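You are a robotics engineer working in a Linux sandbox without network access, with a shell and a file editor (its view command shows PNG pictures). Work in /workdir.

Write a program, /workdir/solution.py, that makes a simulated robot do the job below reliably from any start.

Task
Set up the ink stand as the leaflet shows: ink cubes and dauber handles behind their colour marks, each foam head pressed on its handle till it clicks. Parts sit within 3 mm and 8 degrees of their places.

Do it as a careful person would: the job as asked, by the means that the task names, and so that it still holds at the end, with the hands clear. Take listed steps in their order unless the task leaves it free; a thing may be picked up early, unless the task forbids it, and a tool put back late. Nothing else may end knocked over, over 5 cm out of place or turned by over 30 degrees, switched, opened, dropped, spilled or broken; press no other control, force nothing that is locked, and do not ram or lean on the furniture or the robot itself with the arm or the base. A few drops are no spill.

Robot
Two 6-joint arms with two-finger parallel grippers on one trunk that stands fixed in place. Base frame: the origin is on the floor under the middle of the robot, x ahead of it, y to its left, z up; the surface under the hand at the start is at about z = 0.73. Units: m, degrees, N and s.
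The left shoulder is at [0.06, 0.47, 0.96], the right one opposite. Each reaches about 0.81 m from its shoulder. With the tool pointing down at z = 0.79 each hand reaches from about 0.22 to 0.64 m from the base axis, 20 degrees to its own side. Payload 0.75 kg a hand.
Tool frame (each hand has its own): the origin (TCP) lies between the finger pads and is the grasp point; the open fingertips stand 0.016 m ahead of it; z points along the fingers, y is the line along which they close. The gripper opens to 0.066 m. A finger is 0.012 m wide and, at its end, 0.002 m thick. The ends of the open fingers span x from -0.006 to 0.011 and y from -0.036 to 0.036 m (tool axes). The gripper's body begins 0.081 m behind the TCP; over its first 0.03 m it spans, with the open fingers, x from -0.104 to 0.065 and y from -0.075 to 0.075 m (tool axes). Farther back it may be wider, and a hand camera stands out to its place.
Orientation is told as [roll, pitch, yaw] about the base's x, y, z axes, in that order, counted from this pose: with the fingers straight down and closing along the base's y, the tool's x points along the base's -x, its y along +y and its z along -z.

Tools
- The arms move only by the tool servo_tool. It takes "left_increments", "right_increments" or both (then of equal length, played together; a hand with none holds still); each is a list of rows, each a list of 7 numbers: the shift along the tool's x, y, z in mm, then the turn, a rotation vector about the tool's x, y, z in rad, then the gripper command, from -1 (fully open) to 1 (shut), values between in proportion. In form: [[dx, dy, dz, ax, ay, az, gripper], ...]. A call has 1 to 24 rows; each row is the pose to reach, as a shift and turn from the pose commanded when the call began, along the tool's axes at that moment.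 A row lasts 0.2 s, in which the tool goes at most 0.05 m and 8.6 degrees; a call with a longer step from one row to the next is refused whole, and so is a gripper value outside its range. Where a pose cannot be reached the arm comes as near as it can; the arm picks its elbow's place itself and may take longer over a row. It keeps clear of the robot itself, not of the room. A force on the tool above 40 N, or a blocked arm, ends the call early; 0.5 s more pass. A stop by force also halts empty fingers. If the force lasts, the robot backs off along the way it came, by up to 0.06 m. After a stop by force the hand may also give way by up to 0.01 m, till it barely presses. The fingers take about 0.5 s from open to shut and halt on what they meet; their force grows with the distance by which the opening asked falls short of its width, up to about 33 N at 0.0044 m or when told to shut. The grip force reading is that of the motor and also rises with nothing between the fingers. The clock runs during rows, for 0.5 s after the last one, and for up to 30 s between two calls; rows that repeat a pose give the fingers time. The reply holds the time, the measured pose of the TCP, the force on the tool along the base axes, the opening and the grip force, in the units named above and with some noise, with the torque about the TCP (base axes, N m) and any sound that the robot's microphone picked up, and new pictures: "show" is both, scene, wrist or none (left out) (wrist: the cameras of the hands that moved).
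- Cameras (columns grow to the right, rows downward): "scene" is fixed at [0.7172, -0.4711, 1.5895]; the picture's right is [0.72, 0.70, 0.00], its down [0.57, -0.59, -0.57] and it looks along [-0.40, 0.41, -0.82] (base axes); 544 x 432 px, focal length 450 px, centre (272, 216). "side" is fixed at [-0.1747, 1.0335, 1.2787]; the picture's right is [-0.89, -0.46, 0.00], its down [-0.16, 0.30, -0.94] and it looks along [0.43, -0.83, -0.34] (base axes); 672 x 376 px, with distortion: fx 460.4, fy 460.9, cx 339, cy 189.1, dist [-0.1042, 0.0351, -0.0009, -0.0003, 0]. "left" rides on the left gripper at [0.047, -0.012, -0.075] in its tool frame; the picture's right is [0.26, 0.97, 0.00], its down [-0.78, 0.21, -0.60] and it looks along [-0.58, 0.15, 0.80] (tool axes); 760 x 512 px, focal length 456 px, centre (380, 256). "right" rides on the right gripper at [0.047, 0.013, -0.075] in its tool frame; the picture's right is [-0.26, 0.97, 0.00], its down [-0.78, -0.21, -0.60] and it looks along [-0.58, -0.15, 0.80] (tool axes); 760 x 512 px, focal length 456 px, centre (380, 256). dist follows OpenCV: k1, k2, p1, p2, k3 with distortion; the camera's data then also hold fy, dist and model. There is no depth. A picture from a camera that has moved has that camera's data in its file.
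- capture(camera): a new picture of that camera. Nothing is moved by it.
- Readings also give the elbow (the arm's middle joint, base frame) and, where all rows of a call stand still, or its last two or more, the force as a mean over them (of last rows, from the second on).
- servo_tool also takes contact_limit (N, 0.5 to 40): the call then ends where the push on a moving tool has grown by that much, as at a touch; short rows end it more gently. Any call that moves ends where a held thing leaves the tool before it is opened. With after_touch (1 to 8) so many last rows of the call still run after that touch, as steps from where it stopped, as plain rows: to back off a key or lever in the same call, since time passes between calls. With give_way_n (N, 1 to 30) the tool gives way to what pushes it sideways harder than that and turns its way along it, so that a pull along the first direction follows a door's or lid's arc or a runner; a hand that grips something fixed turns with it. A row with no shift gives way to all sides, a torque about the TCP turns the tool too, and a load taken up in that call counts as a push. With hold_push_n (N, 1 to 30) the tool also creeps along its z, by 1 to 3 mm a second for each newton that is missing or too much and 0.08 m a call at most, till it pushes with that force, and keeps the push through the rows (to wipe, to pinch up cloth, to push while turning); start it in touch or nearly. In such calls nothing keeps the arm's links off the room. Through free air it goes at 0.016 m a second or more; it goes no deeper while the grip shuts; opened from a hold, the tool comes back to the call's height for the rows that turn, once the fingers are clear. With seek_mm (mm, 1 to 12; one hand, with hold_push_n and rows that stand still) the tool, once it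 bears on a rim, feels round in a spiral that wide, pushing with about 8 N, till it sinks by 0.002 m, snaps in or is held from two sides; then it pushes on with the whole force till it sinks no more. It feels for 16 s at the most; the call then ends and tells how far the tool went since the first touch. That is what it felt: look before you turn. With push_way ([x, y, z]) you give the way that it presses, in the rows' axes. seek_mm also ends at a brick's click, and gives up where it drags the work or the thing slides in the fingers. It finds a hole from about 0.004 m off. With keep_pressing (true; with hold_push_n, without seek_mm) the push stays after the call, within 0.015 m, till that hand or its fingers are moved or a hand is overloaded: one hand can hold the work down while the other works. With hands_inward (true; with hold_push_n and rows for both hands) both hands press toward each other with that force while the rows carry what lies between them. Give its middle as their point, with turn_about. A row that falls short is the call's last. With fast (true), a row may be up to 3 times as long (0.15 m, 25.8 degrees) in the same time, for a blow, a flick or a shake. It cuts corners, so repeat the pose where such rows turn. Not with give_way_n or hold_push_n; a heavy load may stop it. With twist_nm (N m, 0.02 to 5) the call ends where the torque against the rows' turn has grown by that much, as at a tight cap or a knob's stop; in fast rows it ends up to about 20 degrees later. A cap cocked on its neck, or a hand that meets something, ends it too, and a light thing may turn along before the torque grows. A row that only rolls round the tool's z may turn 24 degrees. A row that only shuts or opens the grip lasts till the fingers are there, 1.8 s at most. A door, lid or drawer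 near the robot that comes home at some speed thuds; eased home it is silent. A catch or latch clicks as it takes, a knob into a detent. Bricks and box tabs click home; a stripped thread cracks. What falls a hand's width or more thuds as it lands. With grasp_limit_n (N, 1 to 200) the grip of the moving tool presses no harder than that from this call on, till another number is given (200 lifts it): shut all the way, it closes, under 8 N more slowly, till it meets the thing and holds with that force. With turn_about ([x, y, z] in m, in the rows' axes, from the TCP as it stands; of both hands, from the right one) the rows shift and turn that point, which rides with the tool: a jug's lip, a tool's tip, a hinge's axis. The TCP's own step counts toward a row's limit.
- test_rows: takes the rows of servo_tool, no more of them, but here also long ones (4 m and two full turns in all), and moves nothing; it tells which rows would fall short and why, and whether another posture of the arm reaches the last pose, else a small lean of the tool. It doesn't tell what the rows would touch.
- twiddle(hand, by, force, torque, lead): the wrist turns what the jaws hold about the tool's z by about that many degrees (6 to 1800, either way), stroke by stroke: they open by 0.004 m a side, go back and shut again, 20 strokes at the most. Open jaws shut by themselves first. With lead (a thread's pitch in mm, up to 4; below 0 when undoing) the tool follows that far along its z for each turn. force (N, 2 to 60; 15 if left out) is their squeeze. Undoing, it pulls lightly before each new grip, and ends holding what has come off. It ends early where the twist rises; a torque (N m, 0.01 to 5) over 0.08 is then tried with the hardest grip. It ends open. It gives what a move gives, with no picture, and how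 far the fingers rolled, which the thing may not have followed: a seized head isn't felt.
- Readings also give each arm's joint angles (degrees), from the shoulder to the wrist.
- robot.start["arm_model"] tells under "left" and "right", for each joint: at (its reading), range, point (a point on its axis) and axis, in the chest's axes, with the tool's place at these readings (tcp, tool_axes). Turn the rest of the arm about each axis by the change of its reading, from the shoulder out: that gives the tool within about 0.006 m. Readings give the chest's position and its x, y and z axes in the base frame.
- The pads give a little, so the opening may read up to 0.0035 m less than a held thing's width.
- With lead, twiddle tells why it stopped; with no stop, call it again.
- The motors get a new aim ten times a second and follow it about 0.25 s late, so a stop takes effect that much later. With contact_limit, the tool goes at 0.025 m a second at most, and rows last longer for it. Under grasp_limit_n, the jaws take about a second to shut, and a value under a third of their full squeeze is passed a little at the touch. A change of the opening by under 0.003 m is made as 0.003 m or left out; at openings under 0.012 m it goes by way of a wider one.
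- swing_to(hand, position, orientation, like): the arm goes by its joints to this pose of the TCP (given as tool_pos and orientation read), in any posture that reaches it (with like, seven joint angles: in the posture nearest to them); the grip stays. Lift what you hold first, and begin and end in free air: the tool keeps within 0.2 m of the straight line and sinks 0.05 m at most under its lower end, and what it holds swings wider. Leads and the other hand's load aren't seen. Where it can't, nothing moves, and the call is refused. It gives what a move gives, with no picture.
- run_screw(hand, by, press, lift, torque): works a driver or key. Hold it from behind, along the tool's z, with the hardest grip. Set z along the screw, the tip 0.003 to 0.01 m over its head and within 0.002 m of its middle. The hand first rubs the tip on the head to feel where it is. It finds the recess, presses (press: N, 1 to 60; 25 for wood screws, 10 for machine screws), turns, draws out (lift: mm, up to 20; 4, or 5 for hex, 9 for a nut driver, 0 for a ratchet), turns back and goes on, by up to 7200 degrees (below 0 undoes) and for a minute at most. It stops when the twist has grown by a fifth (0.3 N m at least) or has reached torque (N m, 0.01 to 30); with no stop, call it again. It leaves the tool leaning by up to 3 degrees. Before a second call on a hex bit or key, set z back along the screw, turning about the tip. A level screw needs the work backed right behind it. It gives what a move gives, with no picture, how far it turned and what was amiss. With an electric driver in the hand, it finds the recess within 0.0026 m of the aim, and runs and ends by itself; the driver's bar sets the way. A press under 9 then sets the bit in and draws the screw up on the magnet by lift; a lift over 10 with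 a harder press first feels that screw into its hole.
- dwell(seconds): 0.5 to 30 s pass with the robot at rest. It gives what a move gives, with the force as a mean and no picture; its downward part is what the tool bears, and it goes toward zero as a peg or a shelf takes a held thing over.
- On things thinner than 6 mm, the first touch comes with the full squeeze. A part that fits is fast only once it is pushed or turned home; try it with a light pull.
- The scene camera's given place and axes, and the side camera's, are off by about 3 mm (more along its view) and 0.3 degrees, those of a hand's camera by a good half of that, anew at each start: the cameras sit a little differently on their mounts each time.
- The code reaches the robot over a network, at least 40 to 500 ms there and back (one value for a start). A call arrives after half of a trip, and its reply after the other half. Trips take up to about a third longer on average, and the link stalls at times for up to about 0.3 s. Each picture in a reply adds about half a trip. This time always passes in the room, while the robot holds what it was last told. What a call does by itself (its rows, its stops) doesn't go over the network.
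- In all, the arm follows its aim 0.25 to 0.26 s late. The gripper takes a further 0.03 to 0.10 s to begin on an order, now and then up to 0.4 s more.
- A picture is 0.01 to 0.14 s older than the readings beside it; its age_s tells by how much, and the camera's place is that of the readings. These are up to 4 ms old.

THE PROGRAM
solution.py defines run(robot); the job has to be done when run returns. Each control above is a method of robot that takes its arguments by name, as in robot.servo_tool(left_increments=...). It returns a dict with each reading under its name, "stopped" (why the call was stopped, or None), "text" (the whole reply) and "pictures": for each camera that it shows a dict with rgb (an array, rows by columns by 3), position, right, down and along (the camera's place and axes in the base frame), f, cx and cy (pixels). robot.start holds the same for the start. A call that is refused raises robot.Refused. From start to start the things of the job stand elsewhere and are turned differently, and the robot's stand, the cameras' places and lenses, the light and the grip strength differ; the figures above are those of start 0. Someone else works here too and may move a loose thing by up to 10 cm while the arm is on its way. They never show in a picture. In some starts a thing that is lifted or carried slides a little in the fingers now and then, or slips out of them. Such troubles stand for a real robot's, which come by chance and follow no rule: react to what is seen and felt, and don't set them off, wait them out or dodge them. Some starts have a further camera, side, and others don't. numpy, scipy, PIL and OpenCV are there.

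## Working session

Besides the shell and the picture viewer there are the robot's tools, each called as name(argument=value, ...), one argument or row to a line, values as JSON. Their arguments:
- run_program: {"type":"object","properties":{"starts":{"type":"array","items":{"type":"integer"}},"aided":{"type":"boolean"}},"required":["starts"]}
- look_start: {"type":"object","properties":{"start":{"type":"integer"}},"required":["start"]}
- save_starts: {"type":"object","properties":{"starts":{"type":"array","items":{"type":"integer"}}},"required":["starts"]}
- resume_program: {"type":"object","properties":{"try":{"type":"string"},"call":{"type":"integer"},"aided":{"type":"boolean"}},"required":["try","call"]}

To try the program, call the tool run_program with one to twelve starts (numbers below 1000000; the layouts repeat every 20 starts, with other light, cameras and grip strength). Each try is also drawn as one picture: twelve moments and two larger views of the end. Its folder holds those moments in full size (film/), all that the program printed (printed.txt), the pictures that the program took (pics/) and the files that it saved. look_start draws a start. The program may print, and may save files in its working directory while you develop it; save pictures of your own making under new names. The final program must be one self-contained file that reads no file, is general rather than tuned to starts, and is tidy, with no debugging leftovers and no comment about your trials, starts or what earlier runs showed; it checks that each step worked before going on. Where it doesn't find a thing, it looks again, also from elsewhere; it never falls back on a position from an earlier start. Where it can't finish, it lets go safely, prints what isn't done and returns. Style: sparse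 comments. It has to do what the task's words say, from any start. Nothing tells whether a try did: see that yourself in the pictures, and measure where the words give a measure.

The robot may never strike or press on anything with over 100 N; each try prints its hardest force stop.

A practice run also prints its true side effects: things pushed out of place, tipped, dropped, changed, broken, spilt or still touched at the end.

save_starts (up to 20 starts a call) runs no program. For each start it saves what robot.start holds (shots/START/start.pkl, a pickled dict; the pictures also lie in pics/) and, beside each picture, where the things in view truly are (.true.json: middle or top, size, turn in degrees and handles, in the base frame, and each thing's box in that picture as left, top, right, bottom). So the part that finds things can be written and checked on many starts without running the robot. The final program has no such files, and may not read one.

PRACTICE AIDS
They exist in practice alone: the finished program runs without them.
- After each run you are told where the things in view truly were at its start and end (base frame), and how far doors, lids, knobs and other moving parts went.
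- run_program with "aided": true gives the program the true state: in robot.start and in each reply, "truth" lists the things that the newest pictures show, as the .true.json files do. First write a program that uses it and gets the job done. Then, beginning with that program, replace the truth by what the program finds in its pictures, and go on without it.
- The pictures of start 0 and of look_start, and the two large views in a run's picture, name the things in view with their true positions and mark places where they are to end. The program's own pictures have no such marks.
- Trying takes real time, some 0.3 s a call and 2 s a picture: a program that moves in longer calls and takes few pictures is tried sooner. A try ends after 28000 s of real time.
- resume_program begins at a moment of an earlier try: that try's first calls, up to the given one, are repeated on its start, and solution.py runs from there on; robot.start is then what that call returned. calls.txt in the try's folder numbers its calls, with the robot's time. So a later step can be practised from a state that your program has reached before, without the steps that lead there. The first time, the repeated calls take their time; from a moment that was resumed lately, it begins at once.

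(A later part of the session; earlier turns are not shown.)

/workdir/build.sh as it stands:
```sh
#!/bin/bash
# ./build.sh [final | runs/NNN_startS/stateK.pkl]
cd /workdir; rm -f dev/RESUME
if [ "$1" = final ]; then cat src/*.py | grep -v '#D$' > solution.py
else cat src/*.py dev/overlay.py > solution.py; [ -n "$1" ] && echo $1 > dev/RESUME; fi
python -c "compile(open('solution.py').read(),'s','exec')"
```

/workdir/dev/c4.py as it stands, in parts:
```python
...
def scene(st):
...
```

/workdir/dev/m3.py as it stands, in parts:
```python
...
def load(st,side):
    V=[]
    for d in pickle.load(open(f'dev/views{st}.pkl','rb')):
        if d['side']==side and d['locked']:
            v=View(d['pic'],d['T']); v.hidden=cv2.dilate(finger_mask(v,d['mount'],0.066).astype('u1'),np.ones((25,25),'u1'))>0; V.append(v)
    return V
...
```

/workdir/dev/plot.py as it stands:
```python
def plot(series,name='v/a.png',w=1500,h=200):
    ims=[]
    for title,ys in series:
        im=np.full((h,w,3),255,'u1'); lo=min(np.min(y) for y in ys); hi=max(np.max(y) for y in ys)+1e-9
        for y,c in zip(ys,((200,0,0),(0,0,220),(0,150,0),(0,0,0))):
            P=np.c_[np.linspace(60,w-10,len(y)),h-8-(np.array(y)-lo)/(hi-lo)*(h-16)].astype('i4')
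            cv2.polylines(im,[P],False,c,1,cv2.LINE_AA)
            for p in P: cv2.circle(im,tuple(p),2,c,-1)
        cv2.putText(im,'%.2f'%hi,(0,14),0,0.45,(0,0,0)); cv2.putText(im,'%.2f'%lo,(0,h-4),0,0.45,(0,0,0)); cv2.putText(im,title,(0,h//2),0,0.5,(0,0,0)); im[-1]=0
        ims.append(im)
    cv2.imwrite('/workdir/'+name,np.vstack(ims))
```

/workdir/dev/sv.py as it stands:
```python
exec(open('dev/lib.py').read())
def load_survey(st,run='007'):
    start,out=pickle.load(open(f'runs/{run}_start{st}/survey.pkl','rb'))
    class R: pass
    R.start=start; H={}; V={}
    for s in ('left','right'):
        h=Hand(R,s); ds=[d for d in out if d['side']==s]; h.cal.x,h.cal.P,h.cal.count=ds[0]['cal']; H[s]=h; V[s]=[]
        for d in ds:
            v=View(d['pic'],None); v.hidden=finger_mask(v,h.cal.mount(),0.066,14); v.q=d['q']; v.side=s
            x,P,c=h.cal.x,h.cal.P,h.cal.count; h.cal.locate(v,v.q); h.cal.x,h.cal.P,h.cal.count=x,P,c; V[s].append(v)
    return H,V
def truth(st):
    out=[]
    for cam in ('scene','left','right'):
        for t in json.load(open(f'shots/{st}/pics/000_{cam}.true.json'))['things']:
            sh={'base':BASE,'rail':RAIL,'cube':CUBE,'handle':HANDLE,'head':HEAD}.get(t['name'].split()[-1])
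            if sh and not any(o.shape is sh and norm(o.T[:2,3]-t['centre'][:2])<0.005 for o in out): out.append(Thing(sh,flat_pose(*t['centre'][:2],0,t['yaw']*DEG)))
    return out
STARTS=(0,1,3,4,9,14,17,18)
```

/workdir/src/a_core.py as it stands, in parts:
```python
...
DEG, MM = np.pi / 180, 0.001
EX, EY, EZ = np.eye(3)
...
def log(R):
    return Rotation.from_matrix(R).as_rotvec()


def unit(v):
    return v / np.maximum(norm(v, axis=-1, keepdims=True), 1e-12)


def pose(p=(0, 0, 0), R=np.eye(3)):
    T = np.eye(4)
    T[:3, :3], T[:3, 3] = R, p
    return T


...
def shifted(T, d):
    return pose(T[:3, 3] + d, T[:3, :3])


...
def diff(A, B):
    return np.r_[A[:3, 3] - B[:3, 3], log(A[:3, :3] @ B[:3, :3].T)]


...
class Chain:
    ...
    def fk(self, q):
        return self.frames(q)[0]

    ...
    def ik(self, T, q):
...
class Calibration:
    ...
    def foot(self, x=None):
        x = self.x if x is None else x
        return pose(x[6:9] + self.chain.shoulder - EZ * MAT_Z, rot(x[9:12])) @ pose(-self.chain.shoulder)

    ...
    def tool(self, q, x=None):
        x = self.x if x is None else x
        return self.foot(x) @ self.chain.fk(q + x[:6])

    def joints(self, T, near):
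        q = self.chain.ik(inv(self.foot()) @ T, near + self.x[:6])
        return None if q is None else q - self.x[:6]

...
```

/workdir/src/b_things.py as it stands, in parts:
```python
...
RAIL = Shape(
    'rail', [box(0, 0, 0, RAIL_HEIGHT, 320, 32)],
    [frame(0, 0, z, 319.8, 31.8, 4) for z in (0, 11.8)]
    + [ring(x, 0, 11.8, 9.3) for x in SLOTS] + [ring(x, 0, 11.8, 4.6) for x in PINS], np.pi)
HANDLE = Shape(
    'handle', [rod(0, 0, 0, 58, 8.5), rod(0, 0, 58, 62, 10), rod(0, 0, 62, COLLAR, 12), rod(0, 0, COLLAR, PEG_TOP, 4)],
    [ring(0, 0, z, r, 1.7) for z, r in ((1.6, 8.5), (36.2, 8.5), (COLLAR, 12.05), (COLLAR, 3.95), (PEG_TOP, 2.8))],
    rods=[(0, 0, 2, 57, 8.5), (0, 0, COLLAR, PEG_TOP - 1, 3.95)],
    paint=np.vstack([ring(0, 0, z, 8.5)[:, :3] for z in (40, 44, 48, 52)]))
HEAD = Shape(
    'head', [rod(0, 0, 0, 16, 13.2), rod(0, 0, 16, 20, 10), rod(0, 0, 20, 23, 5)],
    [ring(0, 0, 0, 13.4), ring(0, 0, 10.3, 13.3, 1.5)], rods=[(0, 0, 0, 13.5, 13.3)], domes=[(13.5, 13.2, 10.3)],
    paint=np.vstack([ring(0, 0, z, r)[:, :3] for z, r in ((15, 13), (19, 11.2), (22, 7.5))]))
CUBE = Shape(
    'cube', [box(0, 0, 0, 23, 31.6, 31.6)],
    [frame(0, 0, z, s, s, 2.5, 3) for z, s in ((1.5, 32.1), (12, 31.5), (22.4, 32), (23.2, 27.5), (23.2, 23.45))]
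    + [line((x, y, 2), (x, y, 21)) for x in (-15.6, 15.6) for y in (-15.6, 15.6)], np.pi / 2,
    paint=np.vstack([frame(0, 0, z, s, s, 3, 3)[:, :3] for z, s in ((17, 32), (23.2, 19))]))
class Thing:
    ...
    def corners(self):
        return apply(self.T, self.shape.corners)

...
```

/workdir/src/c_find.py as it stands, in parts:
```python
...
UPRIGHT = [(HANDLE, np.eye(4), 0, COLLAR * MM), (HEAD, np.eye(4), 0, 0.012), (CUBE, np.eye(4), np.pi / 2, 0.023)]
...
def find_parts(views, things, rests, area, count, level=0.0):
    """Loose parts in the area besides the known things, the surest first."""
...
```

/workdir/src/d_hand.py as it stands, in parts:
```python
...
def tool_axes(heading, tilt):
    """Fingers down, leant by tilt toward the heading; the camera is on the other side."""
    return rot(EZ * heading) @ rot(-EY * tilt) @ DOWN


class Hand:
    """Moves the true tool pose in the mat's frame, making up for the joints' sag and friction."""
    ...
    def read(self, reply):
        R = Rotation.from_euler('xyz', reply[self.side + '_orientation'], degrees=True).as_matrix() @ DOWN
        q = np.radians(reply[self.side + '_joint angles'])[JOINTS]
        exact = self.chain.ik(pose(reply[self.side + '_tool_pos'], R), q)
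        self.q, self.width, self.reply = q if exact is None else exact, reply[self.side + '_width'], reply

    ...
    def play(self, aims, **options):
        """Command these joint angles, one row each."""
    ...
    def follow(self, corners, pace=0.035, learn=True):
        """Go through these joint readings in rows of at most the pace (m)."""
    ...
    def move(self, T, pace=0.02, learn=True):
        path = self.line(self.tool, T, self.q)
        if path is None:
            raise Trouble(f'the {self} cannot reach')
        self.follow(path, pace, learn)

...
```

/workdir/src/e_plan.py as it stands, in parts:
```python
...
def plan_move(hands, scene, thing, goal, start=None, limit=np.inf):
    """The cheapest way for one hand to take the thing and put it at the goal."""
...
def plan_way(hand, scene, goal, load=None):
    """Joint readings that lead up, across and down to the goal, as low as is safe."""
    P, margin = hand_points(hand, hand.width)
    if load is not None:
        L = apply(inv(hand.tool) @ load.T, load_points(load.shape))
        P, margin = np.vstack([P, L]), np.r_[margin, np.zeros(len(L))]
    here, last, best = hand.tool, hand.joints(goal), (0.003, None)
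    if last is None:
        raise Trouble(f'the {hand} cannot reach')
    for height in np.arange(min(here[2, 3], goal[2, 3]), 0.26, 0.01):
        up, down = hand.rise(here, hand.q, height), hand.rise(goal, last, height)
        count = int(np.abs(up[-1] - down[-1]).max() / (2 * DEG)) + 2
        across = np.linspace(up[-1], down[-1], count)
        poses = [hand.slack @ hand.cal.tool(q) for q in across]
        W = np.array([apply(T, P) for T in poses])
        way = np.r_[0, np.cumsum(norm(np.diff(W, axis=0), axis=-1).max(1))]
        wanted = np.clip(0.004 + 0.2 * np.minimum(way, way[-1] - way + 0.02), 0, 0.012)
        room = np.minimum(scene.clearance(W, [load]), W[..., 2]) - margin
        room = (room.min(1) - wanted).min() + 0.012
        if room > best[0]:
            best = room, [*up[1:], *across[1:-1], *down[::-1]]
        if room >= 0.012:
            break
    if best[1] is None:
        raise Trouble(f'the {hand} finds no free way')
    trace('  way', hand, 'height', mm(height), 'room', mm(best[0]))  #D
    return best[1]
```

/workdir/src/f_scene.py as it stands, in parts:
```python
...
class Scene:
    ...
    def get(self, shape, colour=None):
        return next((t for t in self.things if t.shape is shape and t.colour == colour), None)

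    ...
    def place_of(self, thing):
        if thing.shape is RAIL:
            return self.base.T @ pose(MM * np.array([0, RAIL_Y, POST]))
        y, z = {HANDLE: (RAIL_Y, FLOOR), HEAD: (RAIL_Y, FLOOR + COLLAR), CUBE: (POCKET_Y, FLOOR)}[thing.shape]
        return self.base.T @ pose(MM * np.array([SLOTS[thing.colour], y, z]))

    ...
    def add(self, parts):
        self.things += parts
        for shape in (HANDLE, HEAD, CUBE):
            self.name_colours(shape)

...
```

run_program(
  starts=[6],
)

```text
start 6: the program crashed; ended at 0 s after 0 calls; force stops 0; side effects: none; picture: runs/011_start6/film.png
truly, at the start (base frame, m): ink stand base middle [0.48, -0.02, 0.765], turned -90.0 degrees; dauber rail middle [0.345, -0.02, 0.745], turned -90.0 degrees; ink cube middle [0.329, 0.256, 0.75], turned -83.0 degrees; dauber handle middle [0.432, 0.188, 0.775], turned -90.0 degrees; ink cube middle [0.524, 0.319, 0.75], turned -83.0 degrees; dauber handle middle [0.53, 0.256, 0.775], turned -90.0 degrees; ink cube middle [0.339, 0.321, 0.75], turned -95.0 degrees; dauber handle middle [0.343, 0.189, 0.775], turned -90.0 degrees; ink cube middle [0.429, -0.298, 0.75], turned -82.0 degrees; dauber handle middle [0.521, -0.362, 0.775], turned -90.0 degrees; ink cube middle [0.531, -0.295, 0.75], turned -103.0 degrees; dauber handle middle [0.336, -0.292, 0.775], turned -90.0 degrees; ink cube middle [0.338, -0.359, 0.75], turned -95.0 degrees; dauber handle middle [0.429, -0.359, 0.775], turned -90.0 degrees; foam head middle [0.531, 0.187, 0.751], turned -90.0 degrees; foam head middle [0.424, 0.255, 0.751], turned -90.0 degrees
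truly, at the end (base frame, m): ink stand base middle [0.48, -0.02, 0.765], turned -90.0 degrees; dauber rail middle [0.345, -0.02, 0.745], turned -90.0 degrees; ink cube middle [0.329, 0.256, 0.75], turned -83.0 degrees; dauber handle middle [0.432, 0.188, 0.775], turned -90.0 degrees; ink cube middle [0.524, 0.319, 0.75], turned -83.0 degrees; dauber handle middle [0.53, 0.256, 0.775], turned -90.0 degrees; ink cube middle [0.339, 0.321, 0.75], turned -95.0 degrees; dauber handle middle [0.343, 0.189, 0.775], turned -90.0 degrees; ink cube middle [0.429, -0.298, 0.75], turned -82.0 degrees; dauber handle middle [0.521, -0.362, 0.775], turned -90.0 degrees; ink cube middle [0.531, -0.295, 0.75], turned -103.0 degrees; dauber handle middle [0.336, -0.292, 0.775], turned -90.0 degrees; ink cube middle [0.338, -0.359, 0.75], turned -95.0 degrees; dauber handle middle [0.429, -0.359, 0.775], turned -90.0 degrees; foam head middle [0.531, 0.187, 0.751], turned -90.0 degrees; foam head middle [0.424, 0.255, 0.751], turned -90.0 degrees
Traceback (most recent call last):
  File "solution.py", line 1449, in run
    _run(_Spy(robot))
    ~~~~^^^^^^^^^^^^^
  File "solution.py", line 1383, in run
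    job.work()
    ~~~~~~~~^^
  File "solution.py", line 1372, in work
    self.survey()
    ~~~~~~~~~~~^^
  File "solution.py", line 1231, in survey
    for count, view in zip(range(1, 15), self.explore([hand], cells)):
                       ~~~^^^^^^^^^^^^^^^^^^^^^^^^^^^^^^^^^^^^^^^^^^^
  File "solution.py", line 1220, in explore
    self.travel(hand, T)
    ~~~~~~~~~~~^^^^^^^^^
  File "solution.py", line 1188, in travel
    self.use(hand)
    ~~~~~~~~^^^^^^
  File "solution.py", line 1184, in use
    self.park(other)
    ~~~~~~~~~^^^^^^^
  File "solution.py", line 1179, in park
    hand.follow(plan_way(hand, self.scene, goal))
                ~~~~~~~~^^^^^^^^^^^^^^^^^^^^^^^^
  File "solution.py", line 1058, in plan_way
    raise Trouble(f'the {hand} finds no free way')
<run_path>.Trouble: the right hand finds no free way
```

```bash
cd /workdir && sed -i 's/for height in np.arange(min(here\[2, 3\], goal\[2, 3\]), 0.26, 0.01):/for height in min(here[2, 3], goal[2, 3]) + np.arange(0, 0.2, 0.01):/' src/e_plan.py && ./build.sh && cat > dev/q1.py <<'EOF'
# offline planner check from truth-like scenes
exec(open('dev/c4.py').read().split('def edge_map')[0])
def trace(*a): pass
def mm(x): return np.round(np.asarray(x)*1e3,1)
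deg=lambda x: np.round(np.asarray(x)/DEG,1)
np.set_printoptions(legacy='1.25')
for st in map(int,sys.argv[1:]):
    V,b,r=scene(st); H,_=load_survey(st); x,y=b.T[:2,3]
    S=Scene(); S.things=[b,r]; S.add(find_parts(V,[b,r],UPRIGHT,((x-0.25,x+0.15),(y-0.46,y+0.46)),22))
    c=np.vstack([t.corners[:,:2] for t in S.things]); S.bounds=c.min(0),c.max(0)
    out=[]; t0=time.time()
    for shape,colour in [(RAIL,None)]+list(itertools.product((HANDLE,HEAD,CUBE),range(6))):
        t=S.get(shape,colour)
        if t is None: out.append('missing'); continue
        p=plan_move(list(H.values()),S,t,S.place_of(t))
        if p is None: out.append('--')
        else:
            hd=lambda T: int(np.arctan2(-T[0,1],T[1,1])/DEG)
            out.append(f"{p.hand.side[0]}{p.cost:.1f}/t{np.arcsin(p.grasp[0,2])/DEG:.0f}/{hd(p.start@p.grasp)}>{hd(p.end@p.grasp)}"+(f"/s{p.grasp[0,3]*1e3:.0f}" if shape is RAIL else ''))
        t.T,t.seated=S.place_of(t),True
    print(st,'%.0fs'%(time.time()-t0),' '.join(out))
EOF
python dev/q1.py 0 3 > /tmp/a.txt & python dev/q1.py 18 4; wait; cat /tmp/a.txt
```

```text
18 4s l3.7/t15/-97>-90/s-76 l0.0/t0/-39>-50 l0.2/t8/-39>-50 l0.7/t15/-59>-70 r0.2/t8/40>49 r0.1/t0/40>49 r0.1/t0/39>49 l0.5/t8/-60>-50 l0.5/t8/-60>-70 l1.3/t15/0>-70 r0.5/t8/59>49 r0.3/t0/59>69 r0.6/t-8/19>69 l2.1/t0/6>0 l1.7/t8/7>0 l1.7/t0/-5>0 r1.5/t0/7>0 r1.7/t8/-12>0 r1.4/t0/-5>0
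4 2s r0.4/t0/90>89/s-23 r2.2/t26/60>49 -- r0.7/t15/60>49 r0.2/t8/20>49 r0.1/t0/39>49 r0.1/t0/19>49 l3.0/t30/-39>-50 -- -- r0.5/t8/59>49 r0.3/t0/60>49 r0.3/t0/39>49 l4.2/t30/-24>0 -- -- r1.4/t0/8>0 r1.6/t8/-13>0 r1.4/t0/-5>0
0 2s l2.0/t15/-113>-90/s-51 l0.2/t8/-40>-30 l0.7/t15/-40>-70 l1.4/t21/-40>-70 r0.7/t15/20>49 r0.2/t8/39>49 r0.1/t0/39>49 l0.6/t8/-79>-70 l1.0/t15/-40>-70 l2.3/t21/19>-70 r1.0/t15/60>49 r0.4/t8/40>49 r0.3/t0/39>49 l1.4/t0/6>0 l1.6/t8/6>0 l2.0/t8/-5>0 r1.6/t0/8>0 r1.7/t8/-12>0 r1.4/t0/-5>0
3 5s r0.1/t0/90>94/s2 missing l1.7/t21/-40>-65 l0.6/t15/-60>-65 r0.0/t0/39>54 r0.2/t8/60>74 r1.1/t15/39>74 l3.5/t34/-79>-65 l2.0/t21/-60>-65 l1.1/t15/0>-45 r0.3/t0/79>74 r1.0/t15/59>74 r1.8/t15/100>74 -- -- -- r3.4/t0/-172>-175 -- --
```

run_program(
  starts=[6],
)

```text
start 6: the program crashed; ended at 518 s after 353 calls; force stops 0; side effects: head yellow is still touched; picture: runs/012_start6/film.png
truly, at the start (base frame, m): ink stand base middle [0.48, -0.02, 0.765], turned -90.0 degrees; dauber rail middle [0.345, -0.02, 0.745], turned -90.0 degrees; ink cube middle [0.329, 0.256, 0.75], turned -83.0 degrees; dauber handle middle [0.432, 0.188, 0.775], turned -90.0 degrees; ink cube middle [0.524, 0.319, 0.75], turned -83.0 degrees; dauber handle middle [0.53, 0.256, 0.775], turned -90.0 degrees; ink cube middle [0.339, 0.321, 0.75], turned -95.0 degrees; dauber handle middle [0.343, 0.189, 0.775], turned -90.0 degrees; ink cube middle [0.429, -0.298, 0.75], turned -82.0 degrees; dauber handle middle [0.521, -0.362, 0.775], turned -90.0 degrees; ink cube middle [0.531, -0.295, 0.75], turned -103.0 degrees; dauber handle middle [0.336, -0.292, 0.775], turned -90.0 degrees; ink cube middle [0.338, -0.359, 0.75], turned -95.0 degrees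; dauber handle middle [0.429, -0.359, 0.775], turned -90.0 degrees; foam head middle [0.531, 0.187, 0.751], turned -90.0 degrees; foam head middle [0.424, 0.255, 0.751], turned -90.0 degrees
truly, at the end (base frame, m): ink stand base middle [0.48, -0.02, 0.765], turned -90.0 degrees; dauber rail middle [0.516, -0.02, 0.781], turned -90.0 degrees; ink cube middle [0.329, 0.256, 0.75], turned -83.0 degrees; dauber handle middle [0.516, 0.095, 0.793], turned -91.0 degrees; ink cube middle [0.524, 0.319, 0.75], turned -83.0 degrees; dauber handle middle [0.516, 0.048, 0.793], turned -134.0 degrees; ink cube middle [0.339, 0.321, 0.75], turned -95.0 degrees; dauber handle middle [0.516, 0.003, 0.793], turned -120.0 degrees; ink cube middle [0.429, -0.298, 0.75], turned -82.0 degrees; dauber handle middle [0.516, -0.043, 0.793], turned -80.0 degrees; ink cube middle [0.531, -0.295, 0.75], turned -103.0 degrees; dauber handle middle [0.516, -0.089, 0.793], turned -80.0 degrees; ink cube middle [0.338, -0.359, 0.75], turned -95.0 degrees; dauber handle middle [0.515, -0.135, 0.793], turned -80.0 degrees; foam head middle [0.515, 0.097, 0.835], turned -92.0 degrees; foam head middle [0.516, 0.048, 0.835], turned -137.0 degrees
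Traceback (most recent call last):
  File "solution.py", line 1449, in run
    _run(_Spy(robot))
    ~~~~^^^^^^^^^^^^^
  File "solution.py", line 1383, in run
    job.work()
    ~~~~~~~~^^
  File "solution.py", line 1376, in work
    self.install(shape, colour)
    ~~~~~~~~~~~~^^^^^^^^^^^^^^^
  File "solution.py", line 1368, in install
    self.place(thing, plan)
    ~~~~~~~~~~^^^^^^^^^^^^^
  File "solution.py", line 1335, in place
    hand.settle(above(rim + 0.005), 0.0012, self.held[:3, 3], 4)
    ~~~~~~~~~~~^^^^^^^^^^^^^^^^^^^^^^^^^^^^^^^^^^^^^^^^^^^^^^^^^
  File "solution.py", line 870, in settle
    self.move(T)
    ~~~~~~~~~^^^
  File "solution.py", line 864, in move
    raise Trouble(f'the {self} cannot reach')
<run_path>.Trouble: the left hand cannot reach
```

```bash
cd /workdir && grep -v loose runs/012_start6/trace.txt | cut -c1-170 | sed -n '12,110p'
```

```text
  20   30   way right hand height 206.3 room 20.0
  22   32   way right hand height 209.5 room 20.0
  24   35   way right hand height 210.0 room 20.0
  26   44 missing [('handle', 5)]
  26   44   way right hand height 206.4 room 20.0
  28   50   base 0.78 [ 0.  -0.1 -0.1] [ 0.1 -0.1  0. ] True
  28   52 missing [('handle', 5)]
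  28   52   way right hand height 210.0 room 20.0
  30   58 survey [('base', array([470.2, -19.8])), ('rail', array([335.2, -19.8])), ('red cube', array([319.1, 255.9])), ('yellow handle', array([332.8, 188.8])), ('red h
  30   58 checkpoint 30
  30   58 PLAN rail right hand 1.18 tilt 15.0 [-25.6   0.   20.8]
  31   60   way right hand height 59.4 room 20.0
  33   63   settle [-0.5  0.2 -0. ] [-0.  -0.1 -0.1]
  34   64   base 0.69 [-0.2  0.1  0.3] [-0.  0. -0.] True
  34   64 target rail 0.87 244 [-0.1 -0.4 -0. ] True
  35   65   settle [-1.4 -0.  -0.3] [ 0.2 -0.2 -0. ]
  36   66   settle [-0.6 -0.8  0.6] [ 0.2 -0.1 -0.1]
  37   67   settle [-0.7  0.5 -0.5] [-0.2  0.2  0.3]
  38   69 shut 0.031 30.5
  39   72 load rail 0.89 235 [ 0.3  0.4 -0.7] [-0.  -0.1 -0.1] [-20.8   0.1  20.1]
  39   72   way right hand height 81.2 room 13.8
  41   79   settle [ 1.8  1.3 -2.6] [ 0.1  0.3 -0. ]
  42   80   settle [ 1.6  1.4 -2.6] [-0.1  0.1  0.1]
  43   81   settle [ 1.6  1.1 -3.1] [-0.1  0.   0.1]
  44   82   base 0.64 [ 0.  -0.2  0. ] [-0.  0. -0.] True
  44   82 load rail 0.84 236 [-0.   0.   0.2] [ 0.  -0.2  0.1] [-20.9   0.1  19.9]
  45   83   settle [ 0.5  2.1 -0.3] [ 0.1 -0.4  0.2]
  46   85   settle [ 0.6  0.8 -0.8] [ 0.2  0.  -0.2]
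  47   85   settle [1.5 0.2 0.9] [ 0.2 -0.3 -0.2]
  48   86   settle [0.1 0.2 2.1] [ 0.2 -0.1  0.2]
  49   87   settle [2.1 0.9 2.5] [ 0.3 -0.6 -0.1]
  50   88   settle [2.  0.8 2.1] [ 0.3 -0.5 -0.1]
  51   90   lower 1.0 [-1.6 -0.7 16.5] [-5. -4.  4.]
  52   93   lower 4.0 [-0.4 -0.4 10.8] [-19. -14.   2.]
  53   97   lower 8.0 [-0.3 -0.6  7. ] [ 6.  5. -6.]
  54  100   lower 17.0 [-0.3 -0.5  0.4] [14. 12.  3.]
  55  103 load rail 0.81 236 [-0.1  0.  -0. ] [-0.   0.1  0.1] [-20.8   0.1  19.9]
  58  107   base 0.73 [ 0.2 -1.1  1.2] [-0.2 -0.1  0. ] True
  58  107 checkpoint 58
  58  108 PLAN red handle left hand 0.17 tilt 8.0 [ 1.5  0.  71.3]
  58  108   way right hand height 74.9 room 19.2
  60  112   way left hand height 110.9 room 20.0
  62  115   settle [ 1.2 -1.2 -1. ] [ 0.2  0.  -0.2]
  63  116   base 0.56 [ 2.4  0.6 -0.2] [-0.1 -0.   0.9] True
  63  116 target red handle 0.83 144 [ 0.2 -0.2  0. ] True
  64  117   settle [-2.4 -0.4 -0.8] [-0.2  0.4 -0. ]
  65  118   settle [-0.7  0.1  0. ] [ 0.   0.1 -0.1]
  66  119   settle [ 0.3 -0.4 -0.3] [-0.1  0.   0.1]
  67  119   settle [0.5 0.7 0.5] [ 0.  -0.5 -0.2]
  68  122 shut 0.0226 30.3
  69  125   base 0.48 [ 0.3 -0.1 -0.1] [-0.1 -0.   0.2] True
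  69  125 load red handle 0.81 117 [-0.1 -0.   0.8] [-1.1  0.2  0. ] [2.1 0.1 6.1]
  69  125   way left hand height 130.6 room 13.9
  71  131   settle [-0.6 -0.5 -0.3] [-0.   0.1  0.1]
  72  132 load red handle 0.8 117 [1.3 0.  0.1] [ 0.  -1.1 -0. ] [2.  0.1 6. ]
  72  132 taker rail 0.53 201 [-2.8 -0.7  0. ] -0.8
  73  133   settle [-0.9 -0.5  0.2] [ 0.   0.4 -0. ]
  74  134   settle [ 1.   0.3 -0.5] [ 0.1 -0.  -0.1]
  75  135   settle [-1.1  0.3 -4. ] [-0.1  0.2  0.2]
  76  136   settle [1.  0.4 2.5] [ 0.2 -0.1  0. ]
  77  137   settle [ 0.8 -1.6  0. ] [-0.3 -0.2  0. ]
  78  139   lower 1.0 [ 0.8  0.3 29.1] [ 3. -2.  4.]
  79  141   lower 4.0 [-0.8 -0.4 25.1] [ 2. -2.  5.]
  80  142   lower 8.0 [-0.   0.8 20.2] [ 4. -3.  3.]
  81  144   lower 17.0 [-3.4  2.   9.4] [-15.  13.   1.]
  82  147   lower 26.0 [ 2.  -0.7  4.9] [1. 0. 4.]
  83  150   lower 30.0 [-0.2 -0.9  1.1] [-2.  1.  4.]
  84  154 load red handle 0.53 118 [-1.4  0.2  0.2] [ 0.1  1.2 -0. ] [2.  0.1 5.8]
  87  158 checkpoint 87
  87  158 PLAN orange handle left hand 0.68 tilt 15.0 [ 0.6  0.  71.4]
  88  159   way left hand height 110.0 room 12.4
  90  162   settle [-3.1  0.5 -0.2] [-0.1  0.1 -0.1]
  91  163 target orange handle 0.77 150 [-0.2 -0.2  0. ] True
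  92  164   settle [-0.8 -1.  -0.8] [ 0.  -0.2 -0.1]
  93  165   settle [-0.9 -0.5  0.3] [-0.2 -0.2 -0. ]
  94  165   settle [ 0.3  0.2 -0. ] [ 0.  -0.   0.3]
  95  167 shut 0.0224 30.2
  96  168 load orange handle 0.76 121 [ 0.3 -1.   0.4] [-1.1  0.1  0. ] [2.6 0.1 7.1]
  96  168   way left hand height 172.0 room 15.3
  98  174   settle [ 0.6  1.4 -2.1] [0.3 0.1 0.1]
  99  175   base 0.83 [-2.8  1.   0.3] [-0.   0.1 -1.1] True
  99  175 load orange handle 0.81 122 [-0.1  0.   0. ] [0.  0.1 0. ] [2.6 0.1 7. ]
  99  175 taker rail 0.63 68 [-0.2 -0.8  0. ] 0.1
 100  177   settle [2.2 1.  0.2] [-0.  -0.1  0. ]
 101  178   settle [-0.8  0.8 -1.9] [ 0.1  0.  -0. ]
 102  179   settle [-0.9  1.  -0.2] [0.2 0.1 0.5]
 103  180   settle [ 1.7 -0.8  3.5] [-0.2 -0.5 -0.1]
 104  181   settle [ 0.2 -1.5  1.6] [-0.3 -0.1 -0. ]
 105  182   settle [-0.6  1.6 -3.1] [ 0.3  0.  -0. ]
 106  185   settle [ 0.  -0.2  1. ] [ 0.1 -0.1 -0.1]
 107  186   lower 1.0 [-1.1 -0.2 26.5] [-4.  4.  2.]
 108  188   lower 4.0 [ 1.1  0.2 29. ] [-19.  16.  -2.]
 109  190   lower 8.0 [-1.1 -0.2 20.3] [ 6. -4.  3.]
 110  192   lower 17.0 [ 0.3  1.1 14. ] [-5.  4.  3.]
 111  195   lower 26.0 [ 0.8 -1.3  7.1] [ 1. -2.  4.]
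 112  198   lower 30.0 [ 0.8 -1.5  1.6] [ 3. -2.  5.]
 113  199   base 0.77 [-0.1  0.5  0.6] [-0.1  0.1  0. ] True
 113  199 load orange handle 0.54 121 [-0.8  0.1  0. ] [0.1 0.7 0. ] [2.6 0.1 7. ]
 116  203   base 0.79 [ 0.2 -0.6  0.2] [-0.   0.1 -0. ] True
```

```bash
cd /workdir && grep -v -e loose -e settle runs/012_start6/trace.txt | cut -c1-260 | sed -n '/PLAN red head/,$p'
```

```text
 266  451 PLAN red head left hand 0.76 tilt 8.0 [ 0.9  0.  19.9]
 266  451   way right hand height 117.4 room 20.0
 268  454   way left hand height 59.5 room 20.0
 271  458 target red head 0.63 91 [-0.4  0.1  0. ] True
 276  464 shut 0.0258 30.4
 277  467 load red head 0.87 40 [-0.6 -0.1  2.1] [ 0.4 -1.6  0. ] [ 2.7 -0.3  9.9]
 277  467   way left hand height 109.2 room 12.5
 281  476   base 0.74 [-0.  -0.   0.2] [0.  0.1 0. ] True
 281  476 load red head 0.81 40 [ 0.  0. -0.] [ 0.3 -0.4 -0. ] [ 2.7 -0.3  9.9]
 281  476 taker red handle 0.69 58 [-0.7  0.5 -0. ] -0.0
 288  491   lower 1.0 [ 1.3 -0.2  6.4] [ 2. -2.  5.]
 289  494   lower 4.0 [-0.3 -0.8  3.4] [ 4. -2.  6.]
 290  498   lower 5.5 [ 0.9 -1.7  3.4] [-18.  14.   1.]
 291  502 SOUND ['heard: snap']
 291  502   press 6 [ 1.  -1.7  1.9] [ 8. -6.  3.] l's z of: [140.0, -200.0] | chest position: [-0.0002, 0.0001, 0.9601] | chest axes: [[1.0, 0.0, 0.0001], [0.0, 1.0, 0.0], [-0.0001, 0.0, 1.0]] | heard: snap
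 292  507   press 12 [ 0.1 -0.6  1.6] [ 4. -2. 11.] bout the tool's z of: [140.0, -200.0] | chest position: [-0.0003, 0.0001, 0.9601] | chest axes: [[1.0, 0.0, 0.0002], [0.0, 1.0, 0.0], [-0.0002, 0.0, 1.0]]
 293  512   press 18 [-1.5  0.9  1.3] [13. -9. 19.] the tool's z of: [140.0, -210.0] | chest position: [-0.0003, -0.0, 0.9601] | chest axes: [[1.0, 0.0, 0.0003], [0.0, 1.0, 0.0001], [-0.0003, -0.0001, 1.0]]
 294  517   press 24 [-2.7  3.  -0.9] [12. -9. 24.] the tool's z of: [140.0, -200.0] | chest position: [-0.0004, -0.0, 0.9601] | chest axes: [[1.0, 0.0, 0.0003], [0.0, 1.0, 0.0001], [-0.0003, -0.0001, 1.0]]
 295  522   press 30 [ -6.2  12.1 -18.1] [ 2. -1. 19.] the tool's z of: [140.0, -210.0] | chest position: [-0.0003, -0.0, 0.9601] | chest axes: [[1.0, 0.0, 0.0002], [0.0, 1.0, 0.0001], [-0.0002, -0.0001, 1.0]]
 297  529   base 0.69 [-0.2  0.1  0.2] [ 0.   0.  -0.1] True
 297  529 load red head 0.11 30 [ 2.4 -0.7  0.7] [ 0.   0.8 -0. ] [ 0.2 -1.   9.5]
 300  534   base 0.75 [ 0.2 -0.1  0.2] [ 0.   0.1 -0. ] True
 300  534 checkpoint 300
 300  535 PLAN orange head left hand 0.97 tilt 15.0 [-0.6  0.  20.8]
 301  536   way left hand height 59.4 room 20.0
 304  539   base 0.55 [ 0.4  0.2 -0.2] [-0.1  0.   0.2] True
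 304  539 target orange head 0.6 92 [-0.1 -0.3  0. ] True
 308  543 shut 0.026 29.7
 309  544 load orange head 0.81 44 [-0.6 -0.7  2.5] [ 0.7 -2.7  0. ] [ 5.2 -0.3 10.7]
 309  545   way left hand height 140.6 room 20.0
 314  555   base 0.81 [-0.3  0.   0.3] [-0.   0.1 -0.2] True
 314  555 load orange head 0.84 45 [ 0.1  0.1 -0.1] [ 0.5 -0.1 -0. ] [ 5.2 -0.3 10.8]
 314  555 taker orange handle 0.7 61 [ 0.1 -0.5  0. ] -0.0
 323  566   lower 1.0 [ 0.1 -0.6  5.3] [-3.  3.  4.]
 324  569   lower 4.0 [ 0.5 -0.5  2.4] [10. -8.  5.]
 325  572 SOUND ['heard: snap']
 325  572   lower 5.5 [ 0.9 -0.8  1.1] [ 9. -8.  6.]
 326  576   press 6 [ 0.9 -0.7  1.1] [ 6. -5.  7.] bout the tool's z of: [140.0, -200.0] | chest position: [-0.0002, 0.0001, 0.9601] | chest axes: [[1.0, 0.0, 0.0001], [0.0, 1.0, 0.0], [-0.0001, 0.0, 1.0]]
 327  580   press 12 [ 1.1 -0.7  0.8] [ 14. -12.  14.] bout the tool's z of: [140.0, -200.0] | chest position: [-0.0003, 0.0001, 0.9601] | chest axes: [[1.0, 0.0, 0.0002], [0.0, 1.0, 0.0], [-0.0002, 0.0, 1.0]]
 328  583   press 18 [-0.4  1.1  0.4] [ 13. -11.  21.] bout the tool's z of: [140.0, -200.0] | chest position: [-0.0004, 0.0001, 0.9601] | chest axes: [[1.0, 0.0, 0.0003], [0.0, 1.0, 0.0], [-0.0003, 0.0, 1.0]]
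 329  588   press 24 [-2.   3.4 -1.7] [ 7. -4. 26.] bout the tool's z of: [140.0, -200.0] | chest position: [-0.0004, 0.0001, 0.9601] | chest axes: [[1.0, 0.0, 0.0003], [0.0, 1.0, 0.0], [-0.0003, 0.0, 1.0]]
 330  594   press 30 [ -8.5  15.  -33.5] [ 16. -13.  16.] the tool's z of: [140.0, -200.0] | chest position: [-0.0003, -0.0, 0.9601] | chest axes: [[1.0, 0.0, 0.0002], [0.0, 1.0, 0.0001], [-0.0002, -0.0001, 1.0]]
 332  600   base 0.66 [-0.  -0.4 -0.1] [-0.   0.   0.1] True
 332  600 load orange head 0.21 47 [-0.9  2.1 -2.7] [-0.1 -0.5  0. ] [ 6.7  1.8 13.2]
 335  605   base 0.81 [0.  0.3 0.2] [-0.   0.1 -0.1] True
 335  605 checkpoint 335
 335  605 PLAN yellow head left hand 2.04 tilt 21.0 [-1.8  0.  21.4]
 336  607   way left hand height 118.7 room 13.9
 339  611 target yellow head 0.59 92 [-0.5 -0.2  0. ] True
 347  617 shut 0.026 30.2
 348  619 load yellow head 0.84 41 [-0.4  0.4  1.7] [ 0.2 -3.5  0. ] [ 1.3 -0.4 12.1]
 348  619   way left hand height 140.9 room 19.3
 353  632   base 0.81 [0.1 0.2 0.3] [ 0.   0.1 -0. ] True
 353  632 load yellow head 0.75 42 [ 0.6  0.2 -0.3] [ 0.3 -2.7  0. ] [ 1.2 -0.3 12.5]
 353  632 taker yellow handle 0.65 75 [-0.3 -0.2  0. ] -0.0
```

```bash
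cd /workdir && cat > dev/p4.py <<'EOF'
exec(open('dev/lib.py').read()); exec(open('dev/plot.py').read())
L=pickle.load(open('runs/010_start6/log.pkl','rb'))[4:]
E=np.array([(l[1]-l[2])/DEG for l in L]); T=np.array([l[6].T@l[3] for l in L])
X=np.c_[E,np.ones(len(E))]; B=np.linalg.lstsq(X,T,rcond=None)[0]
np.set_printoptions(precision=2)
print(B.T); print('res',(T-X@B).std(0),'tot',T.std(0))
print(np.corrcoef((T-X@B).T))
plot([(f'j{j}',[(E[:,j]-E[:,j].mean())/E[:,j].std(),(T[:,j]-T[:,j].mean())/T[:,j].std()]) for j in range(6)],h=170)
EOF
python dev/p4.py; python - <<'EOF'
import pickle
s=pickle.load(open('/workdir/shots/6/start.pkl','rb')); print(s['text'])
EOF
```

```text
[[-0.6   0.01 -0.02 -0.16 -0.08  0.3  -0.12]
 [ 1.95 -0.12 -1.67  0.83 -2.51 -0.06  0.51]
 [ 5.32  4.5  -0.68  1.26 -5.   -0.14  2.17]
 [-0.33 -0.06 -0.   -0.3  -0.01  0.11 -0.23]
 [ 2.91  3.45  0.31  0.75 -2.51 -0.08  1.55]
 [-0.09 -0.03  0.01 -0.08  0.02  0.   -0.06]]
res [0.23 0.67 1.67 0.1  0.92 0.02] tot [0.25 0.84 3.24 0.16 2.13 0.05]
[[ 1.   -0.18 -0.23  0.79 -0.24 -0.03]
 [-0.18  1.    0.95 -0.12  0.9  -0.04]
 [-0.23  0.95  1.   -0.13  0.99 -0.03]
 [ 0.79 -0.12 -0.13  1.   -0.14  0.39]
 [-0.24  0.9   0.99 -0.14  1.   -0.02]
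 [-0.03 -0.04 -0.03  0.39 -0.02  1.  ]]
clock: 0.0
left_tool_pos: [0.3328, 0.1182, 1.0452]
left_orientation: [0.8, 0.5, -0.2]
left_ft_force: [-0.1, 0.0, 0.3]
left_torque: [-0.02, 0.01, 0.01]
left_width: 0.0659
left_grip_force: 0.1
left_joint angles: [52.2, 18.0, 0.0, 68.6, 0.0, 94.4, 52.0]
left_elbow: [0.1511, 0.352, 1.227]
right_tool_pos: [0.2587, -0.1278, 1.084]
right_orientation: [-0.7, 0.4, 0.2]
right_ft_force: [0.4, 0.7, 0.6]
right_torque: [-0.01, 0.05, 0.02]
right_width: 0.0659
right_grip_force: 0.1
right_joint angles: [59.8, 8.0, 0.0, 75.3, 0.1, 97.5, 59.5]
right_elbow: [0.111, -0.3829, 1.2489]
chest position: [-0.0001, 0.0001, 0.9601]
chest axes: [[1.0, 0.0, 0.0], [0.0, 1.0, 0.0], [0.0, 0.0, 1.0]]
```

View /workdir/v/a.png

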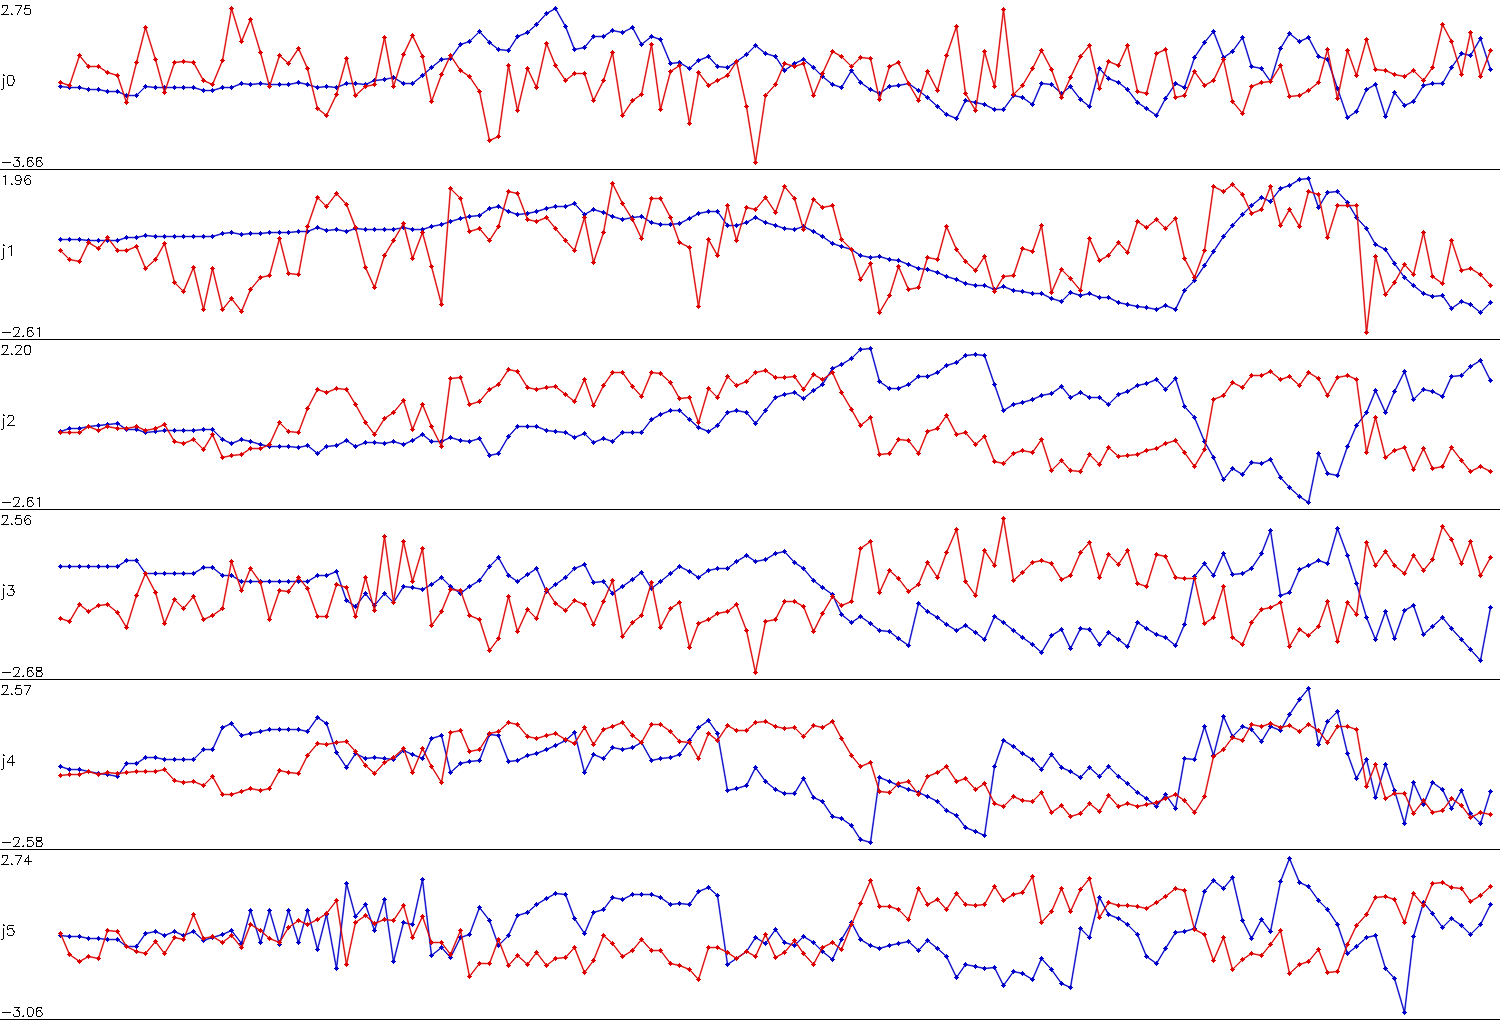

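```bash
cd /workdir && cat > dev/p5.py <<'EOF'
exec(open('dev/lib.py').read()); exec(open('dev/plot.py').read())
def moves(path):
    f=open(path,'rb'); out=[]
    while True:
        try: out.append(pickle.load(f))
        except EOFError: return out
if __name__=='__main__':
    M=[m for m in moves(sys.argv[1]) if m[1]==sys.argv[2]]
    E=np.array([(m[5]-m[4])/DEG for m in M]); S=np.array([m[6]/DEG for m in M]); D=np.array([(m[3][-1]-m[2])/DEG for m in M]); ER=np.array([(m[5]-m[3][-1])/DEG for m in M])
    plot([(f'j{j}',[E[:,j],S[:,j],np.clip(D[:,j],-0.7,0.7)*0.5+E[:,j].min()-0.5]) for j in range(5)]+[('elbow',[np.array([m[5][2]/DEG for m in M])])],h=200,w=1800)
    print(ER.std(0))
EOF
python dev/p5.py runs/012_start6/moves.pkl left
```

```text
[0.149 0.441 0.558 0.458 0.452 0.469]
```

View /workdir/v/a.png

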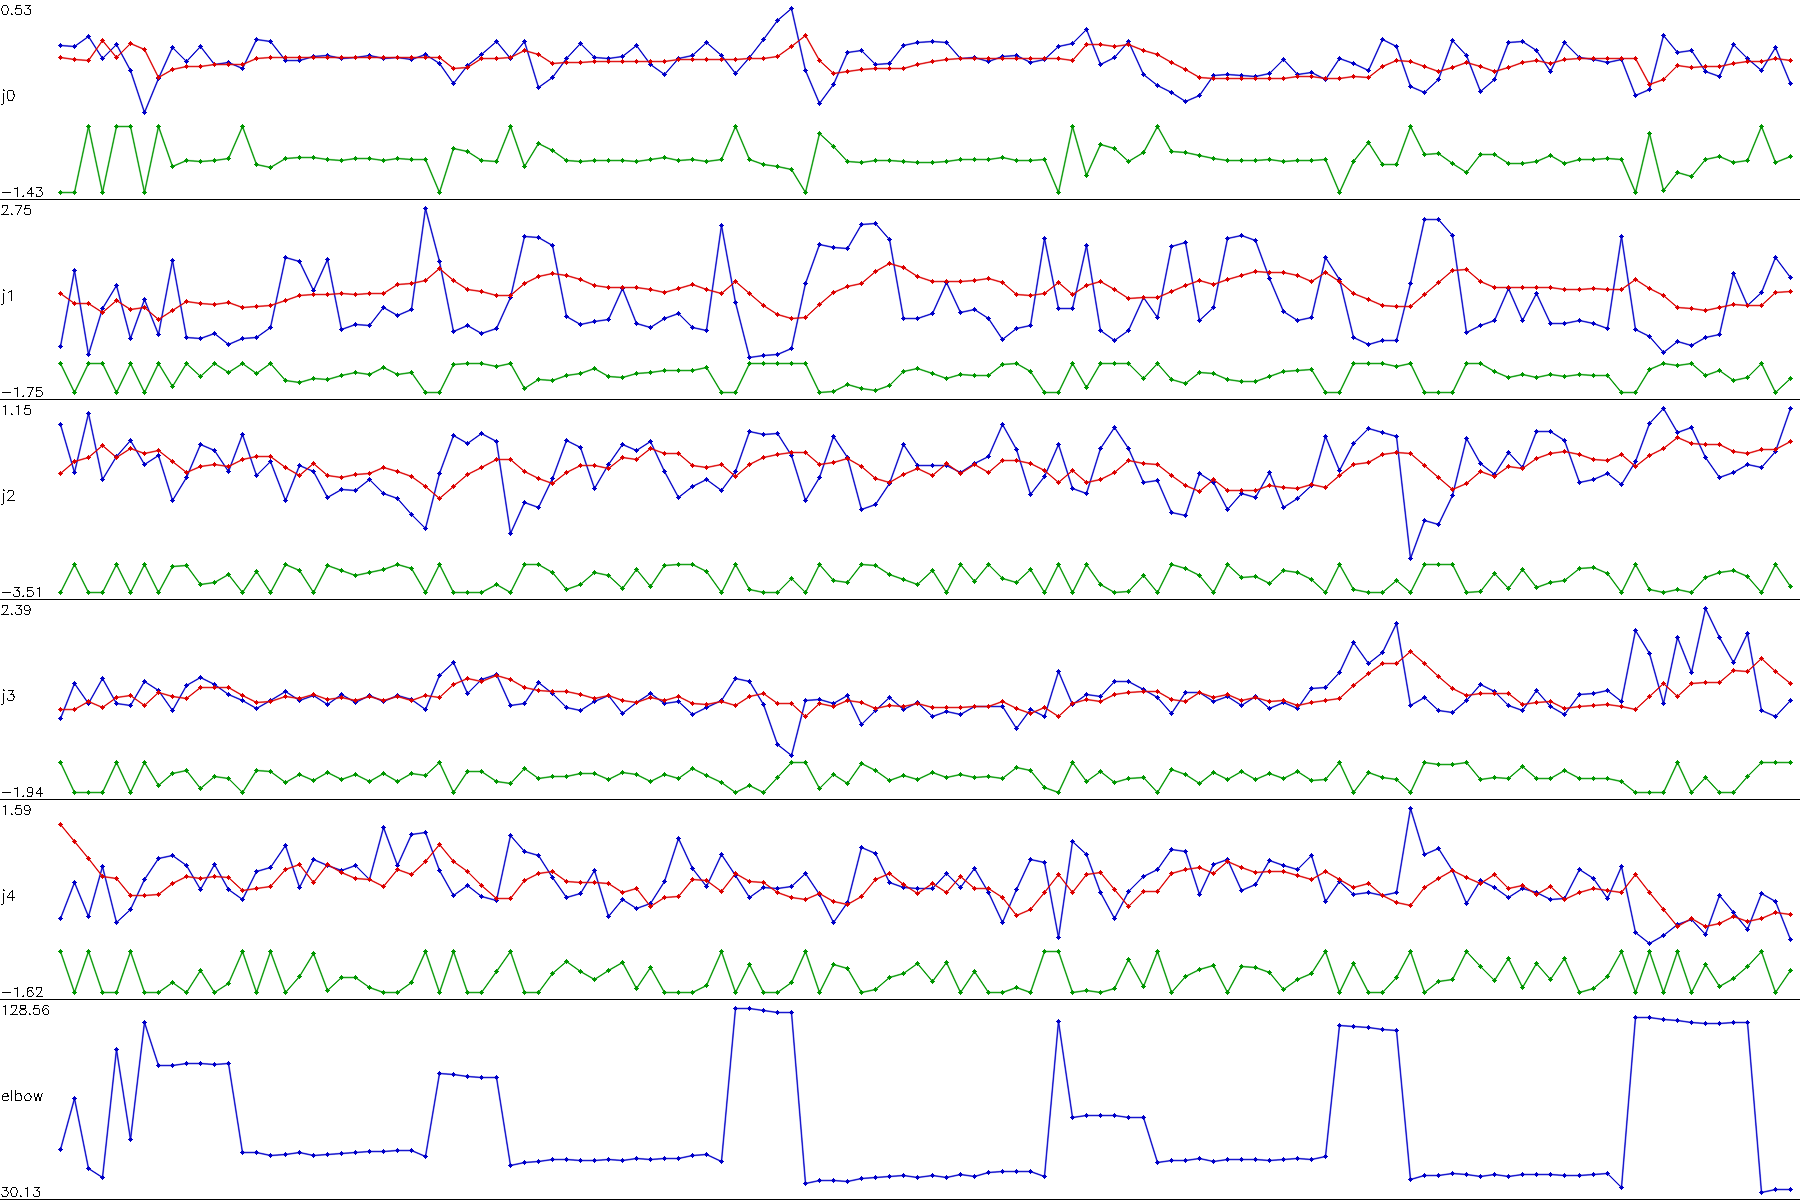

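```bash
cd /workdir && cat > dev/noise1.py <<'EOF'

import pickle
def run(robot):
    hands = [Hand(robot, s) for s in ('left', 'right')]
    hands[0].follow([hands[0].joints(pose((0.3, 0.44, 0.27), tool_axes(0, 0)))])
    h = hands[1]; LOG = []; rng = np.random.default_rng(1)
    def cmd(C, n=1):
        A = h.chain.fk(h.aim); q = h.chain.ik(C, h.aim)
        h.play([q] * n)
    for name, p, tilt in (('far', (0.516, -0.04, 0.125), 15), ('mid', (0.46, -0.12, 0.125), 0), ('near', (0.33, -0.3, 0.125), 0)):
        for var, (gain, w) in enumerate(((0.8, (0, 0)), (0.8, (0.5, 1.0)), (0.5, (0.3, 0.7)))):
            w = np.array(w) * MM
            for rep in range(4):
                T = pose(p + rng.normal(0, 0.003, 3) * (1, 1, 0), tool_axes(50 * DEG, tilt * DEG))
                h.move(shifted(T, (0.01 * rng.normal(), -0.02, 0.06))); h.move(shifted(T, (0, 0, 0.03)))
                d = unit((T[:3, 3] - h.shoulder) * (1, 1, 0)); R = np.array([d, np.cross(EZ, d), EZ])
                T = shifted(T, rng.normal(0, 0.0015, 3) * (1, 1, 0))
                s = np.zeros(2); prev = 0.03
                for k, z in enumerate(np.r_[0.027, 0.024, 0.022, 0.020, 0.018, 0.016, 0.014, 0.012, 0.004, -0.004]):
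                    here = h.tool[:3, 3]
                    e = R @ (T[:3, 3] + EZ * prev - here)
                    step = gain * e; step[2] = 0.5 * e[2] + z - prev
                    step[:2] += np.where(np.abs(e[:2]) > 0.4 * MM, np.sign(e[:2]) * w - s, 0)
                    cmd(shifted(h.chain.fk(h.aim), h.cal.foot()[:3, :3].T @ R.T @ step))
                    moved = R @ (h.tool[:3, 3] - here)
                    s = np.clip(s + step[:2] - moved[:2], -w, w); prev = z
                    LOG.append((name, var, rep, k, R @ (h.tool[:3, 3] - T[:3, 3] - EZ * z), step, moved, R @ diff(h.tool, T)[3:], h.q, h.aim))
    pickle.dump(LOG, open('log.pkl', 'wb'))
EOF
cat src/a_core.py src/b_things.py src/d_hand.py dev/noise1.py | grep -v '#D$' > solution.py
```

```text
(no output)
```

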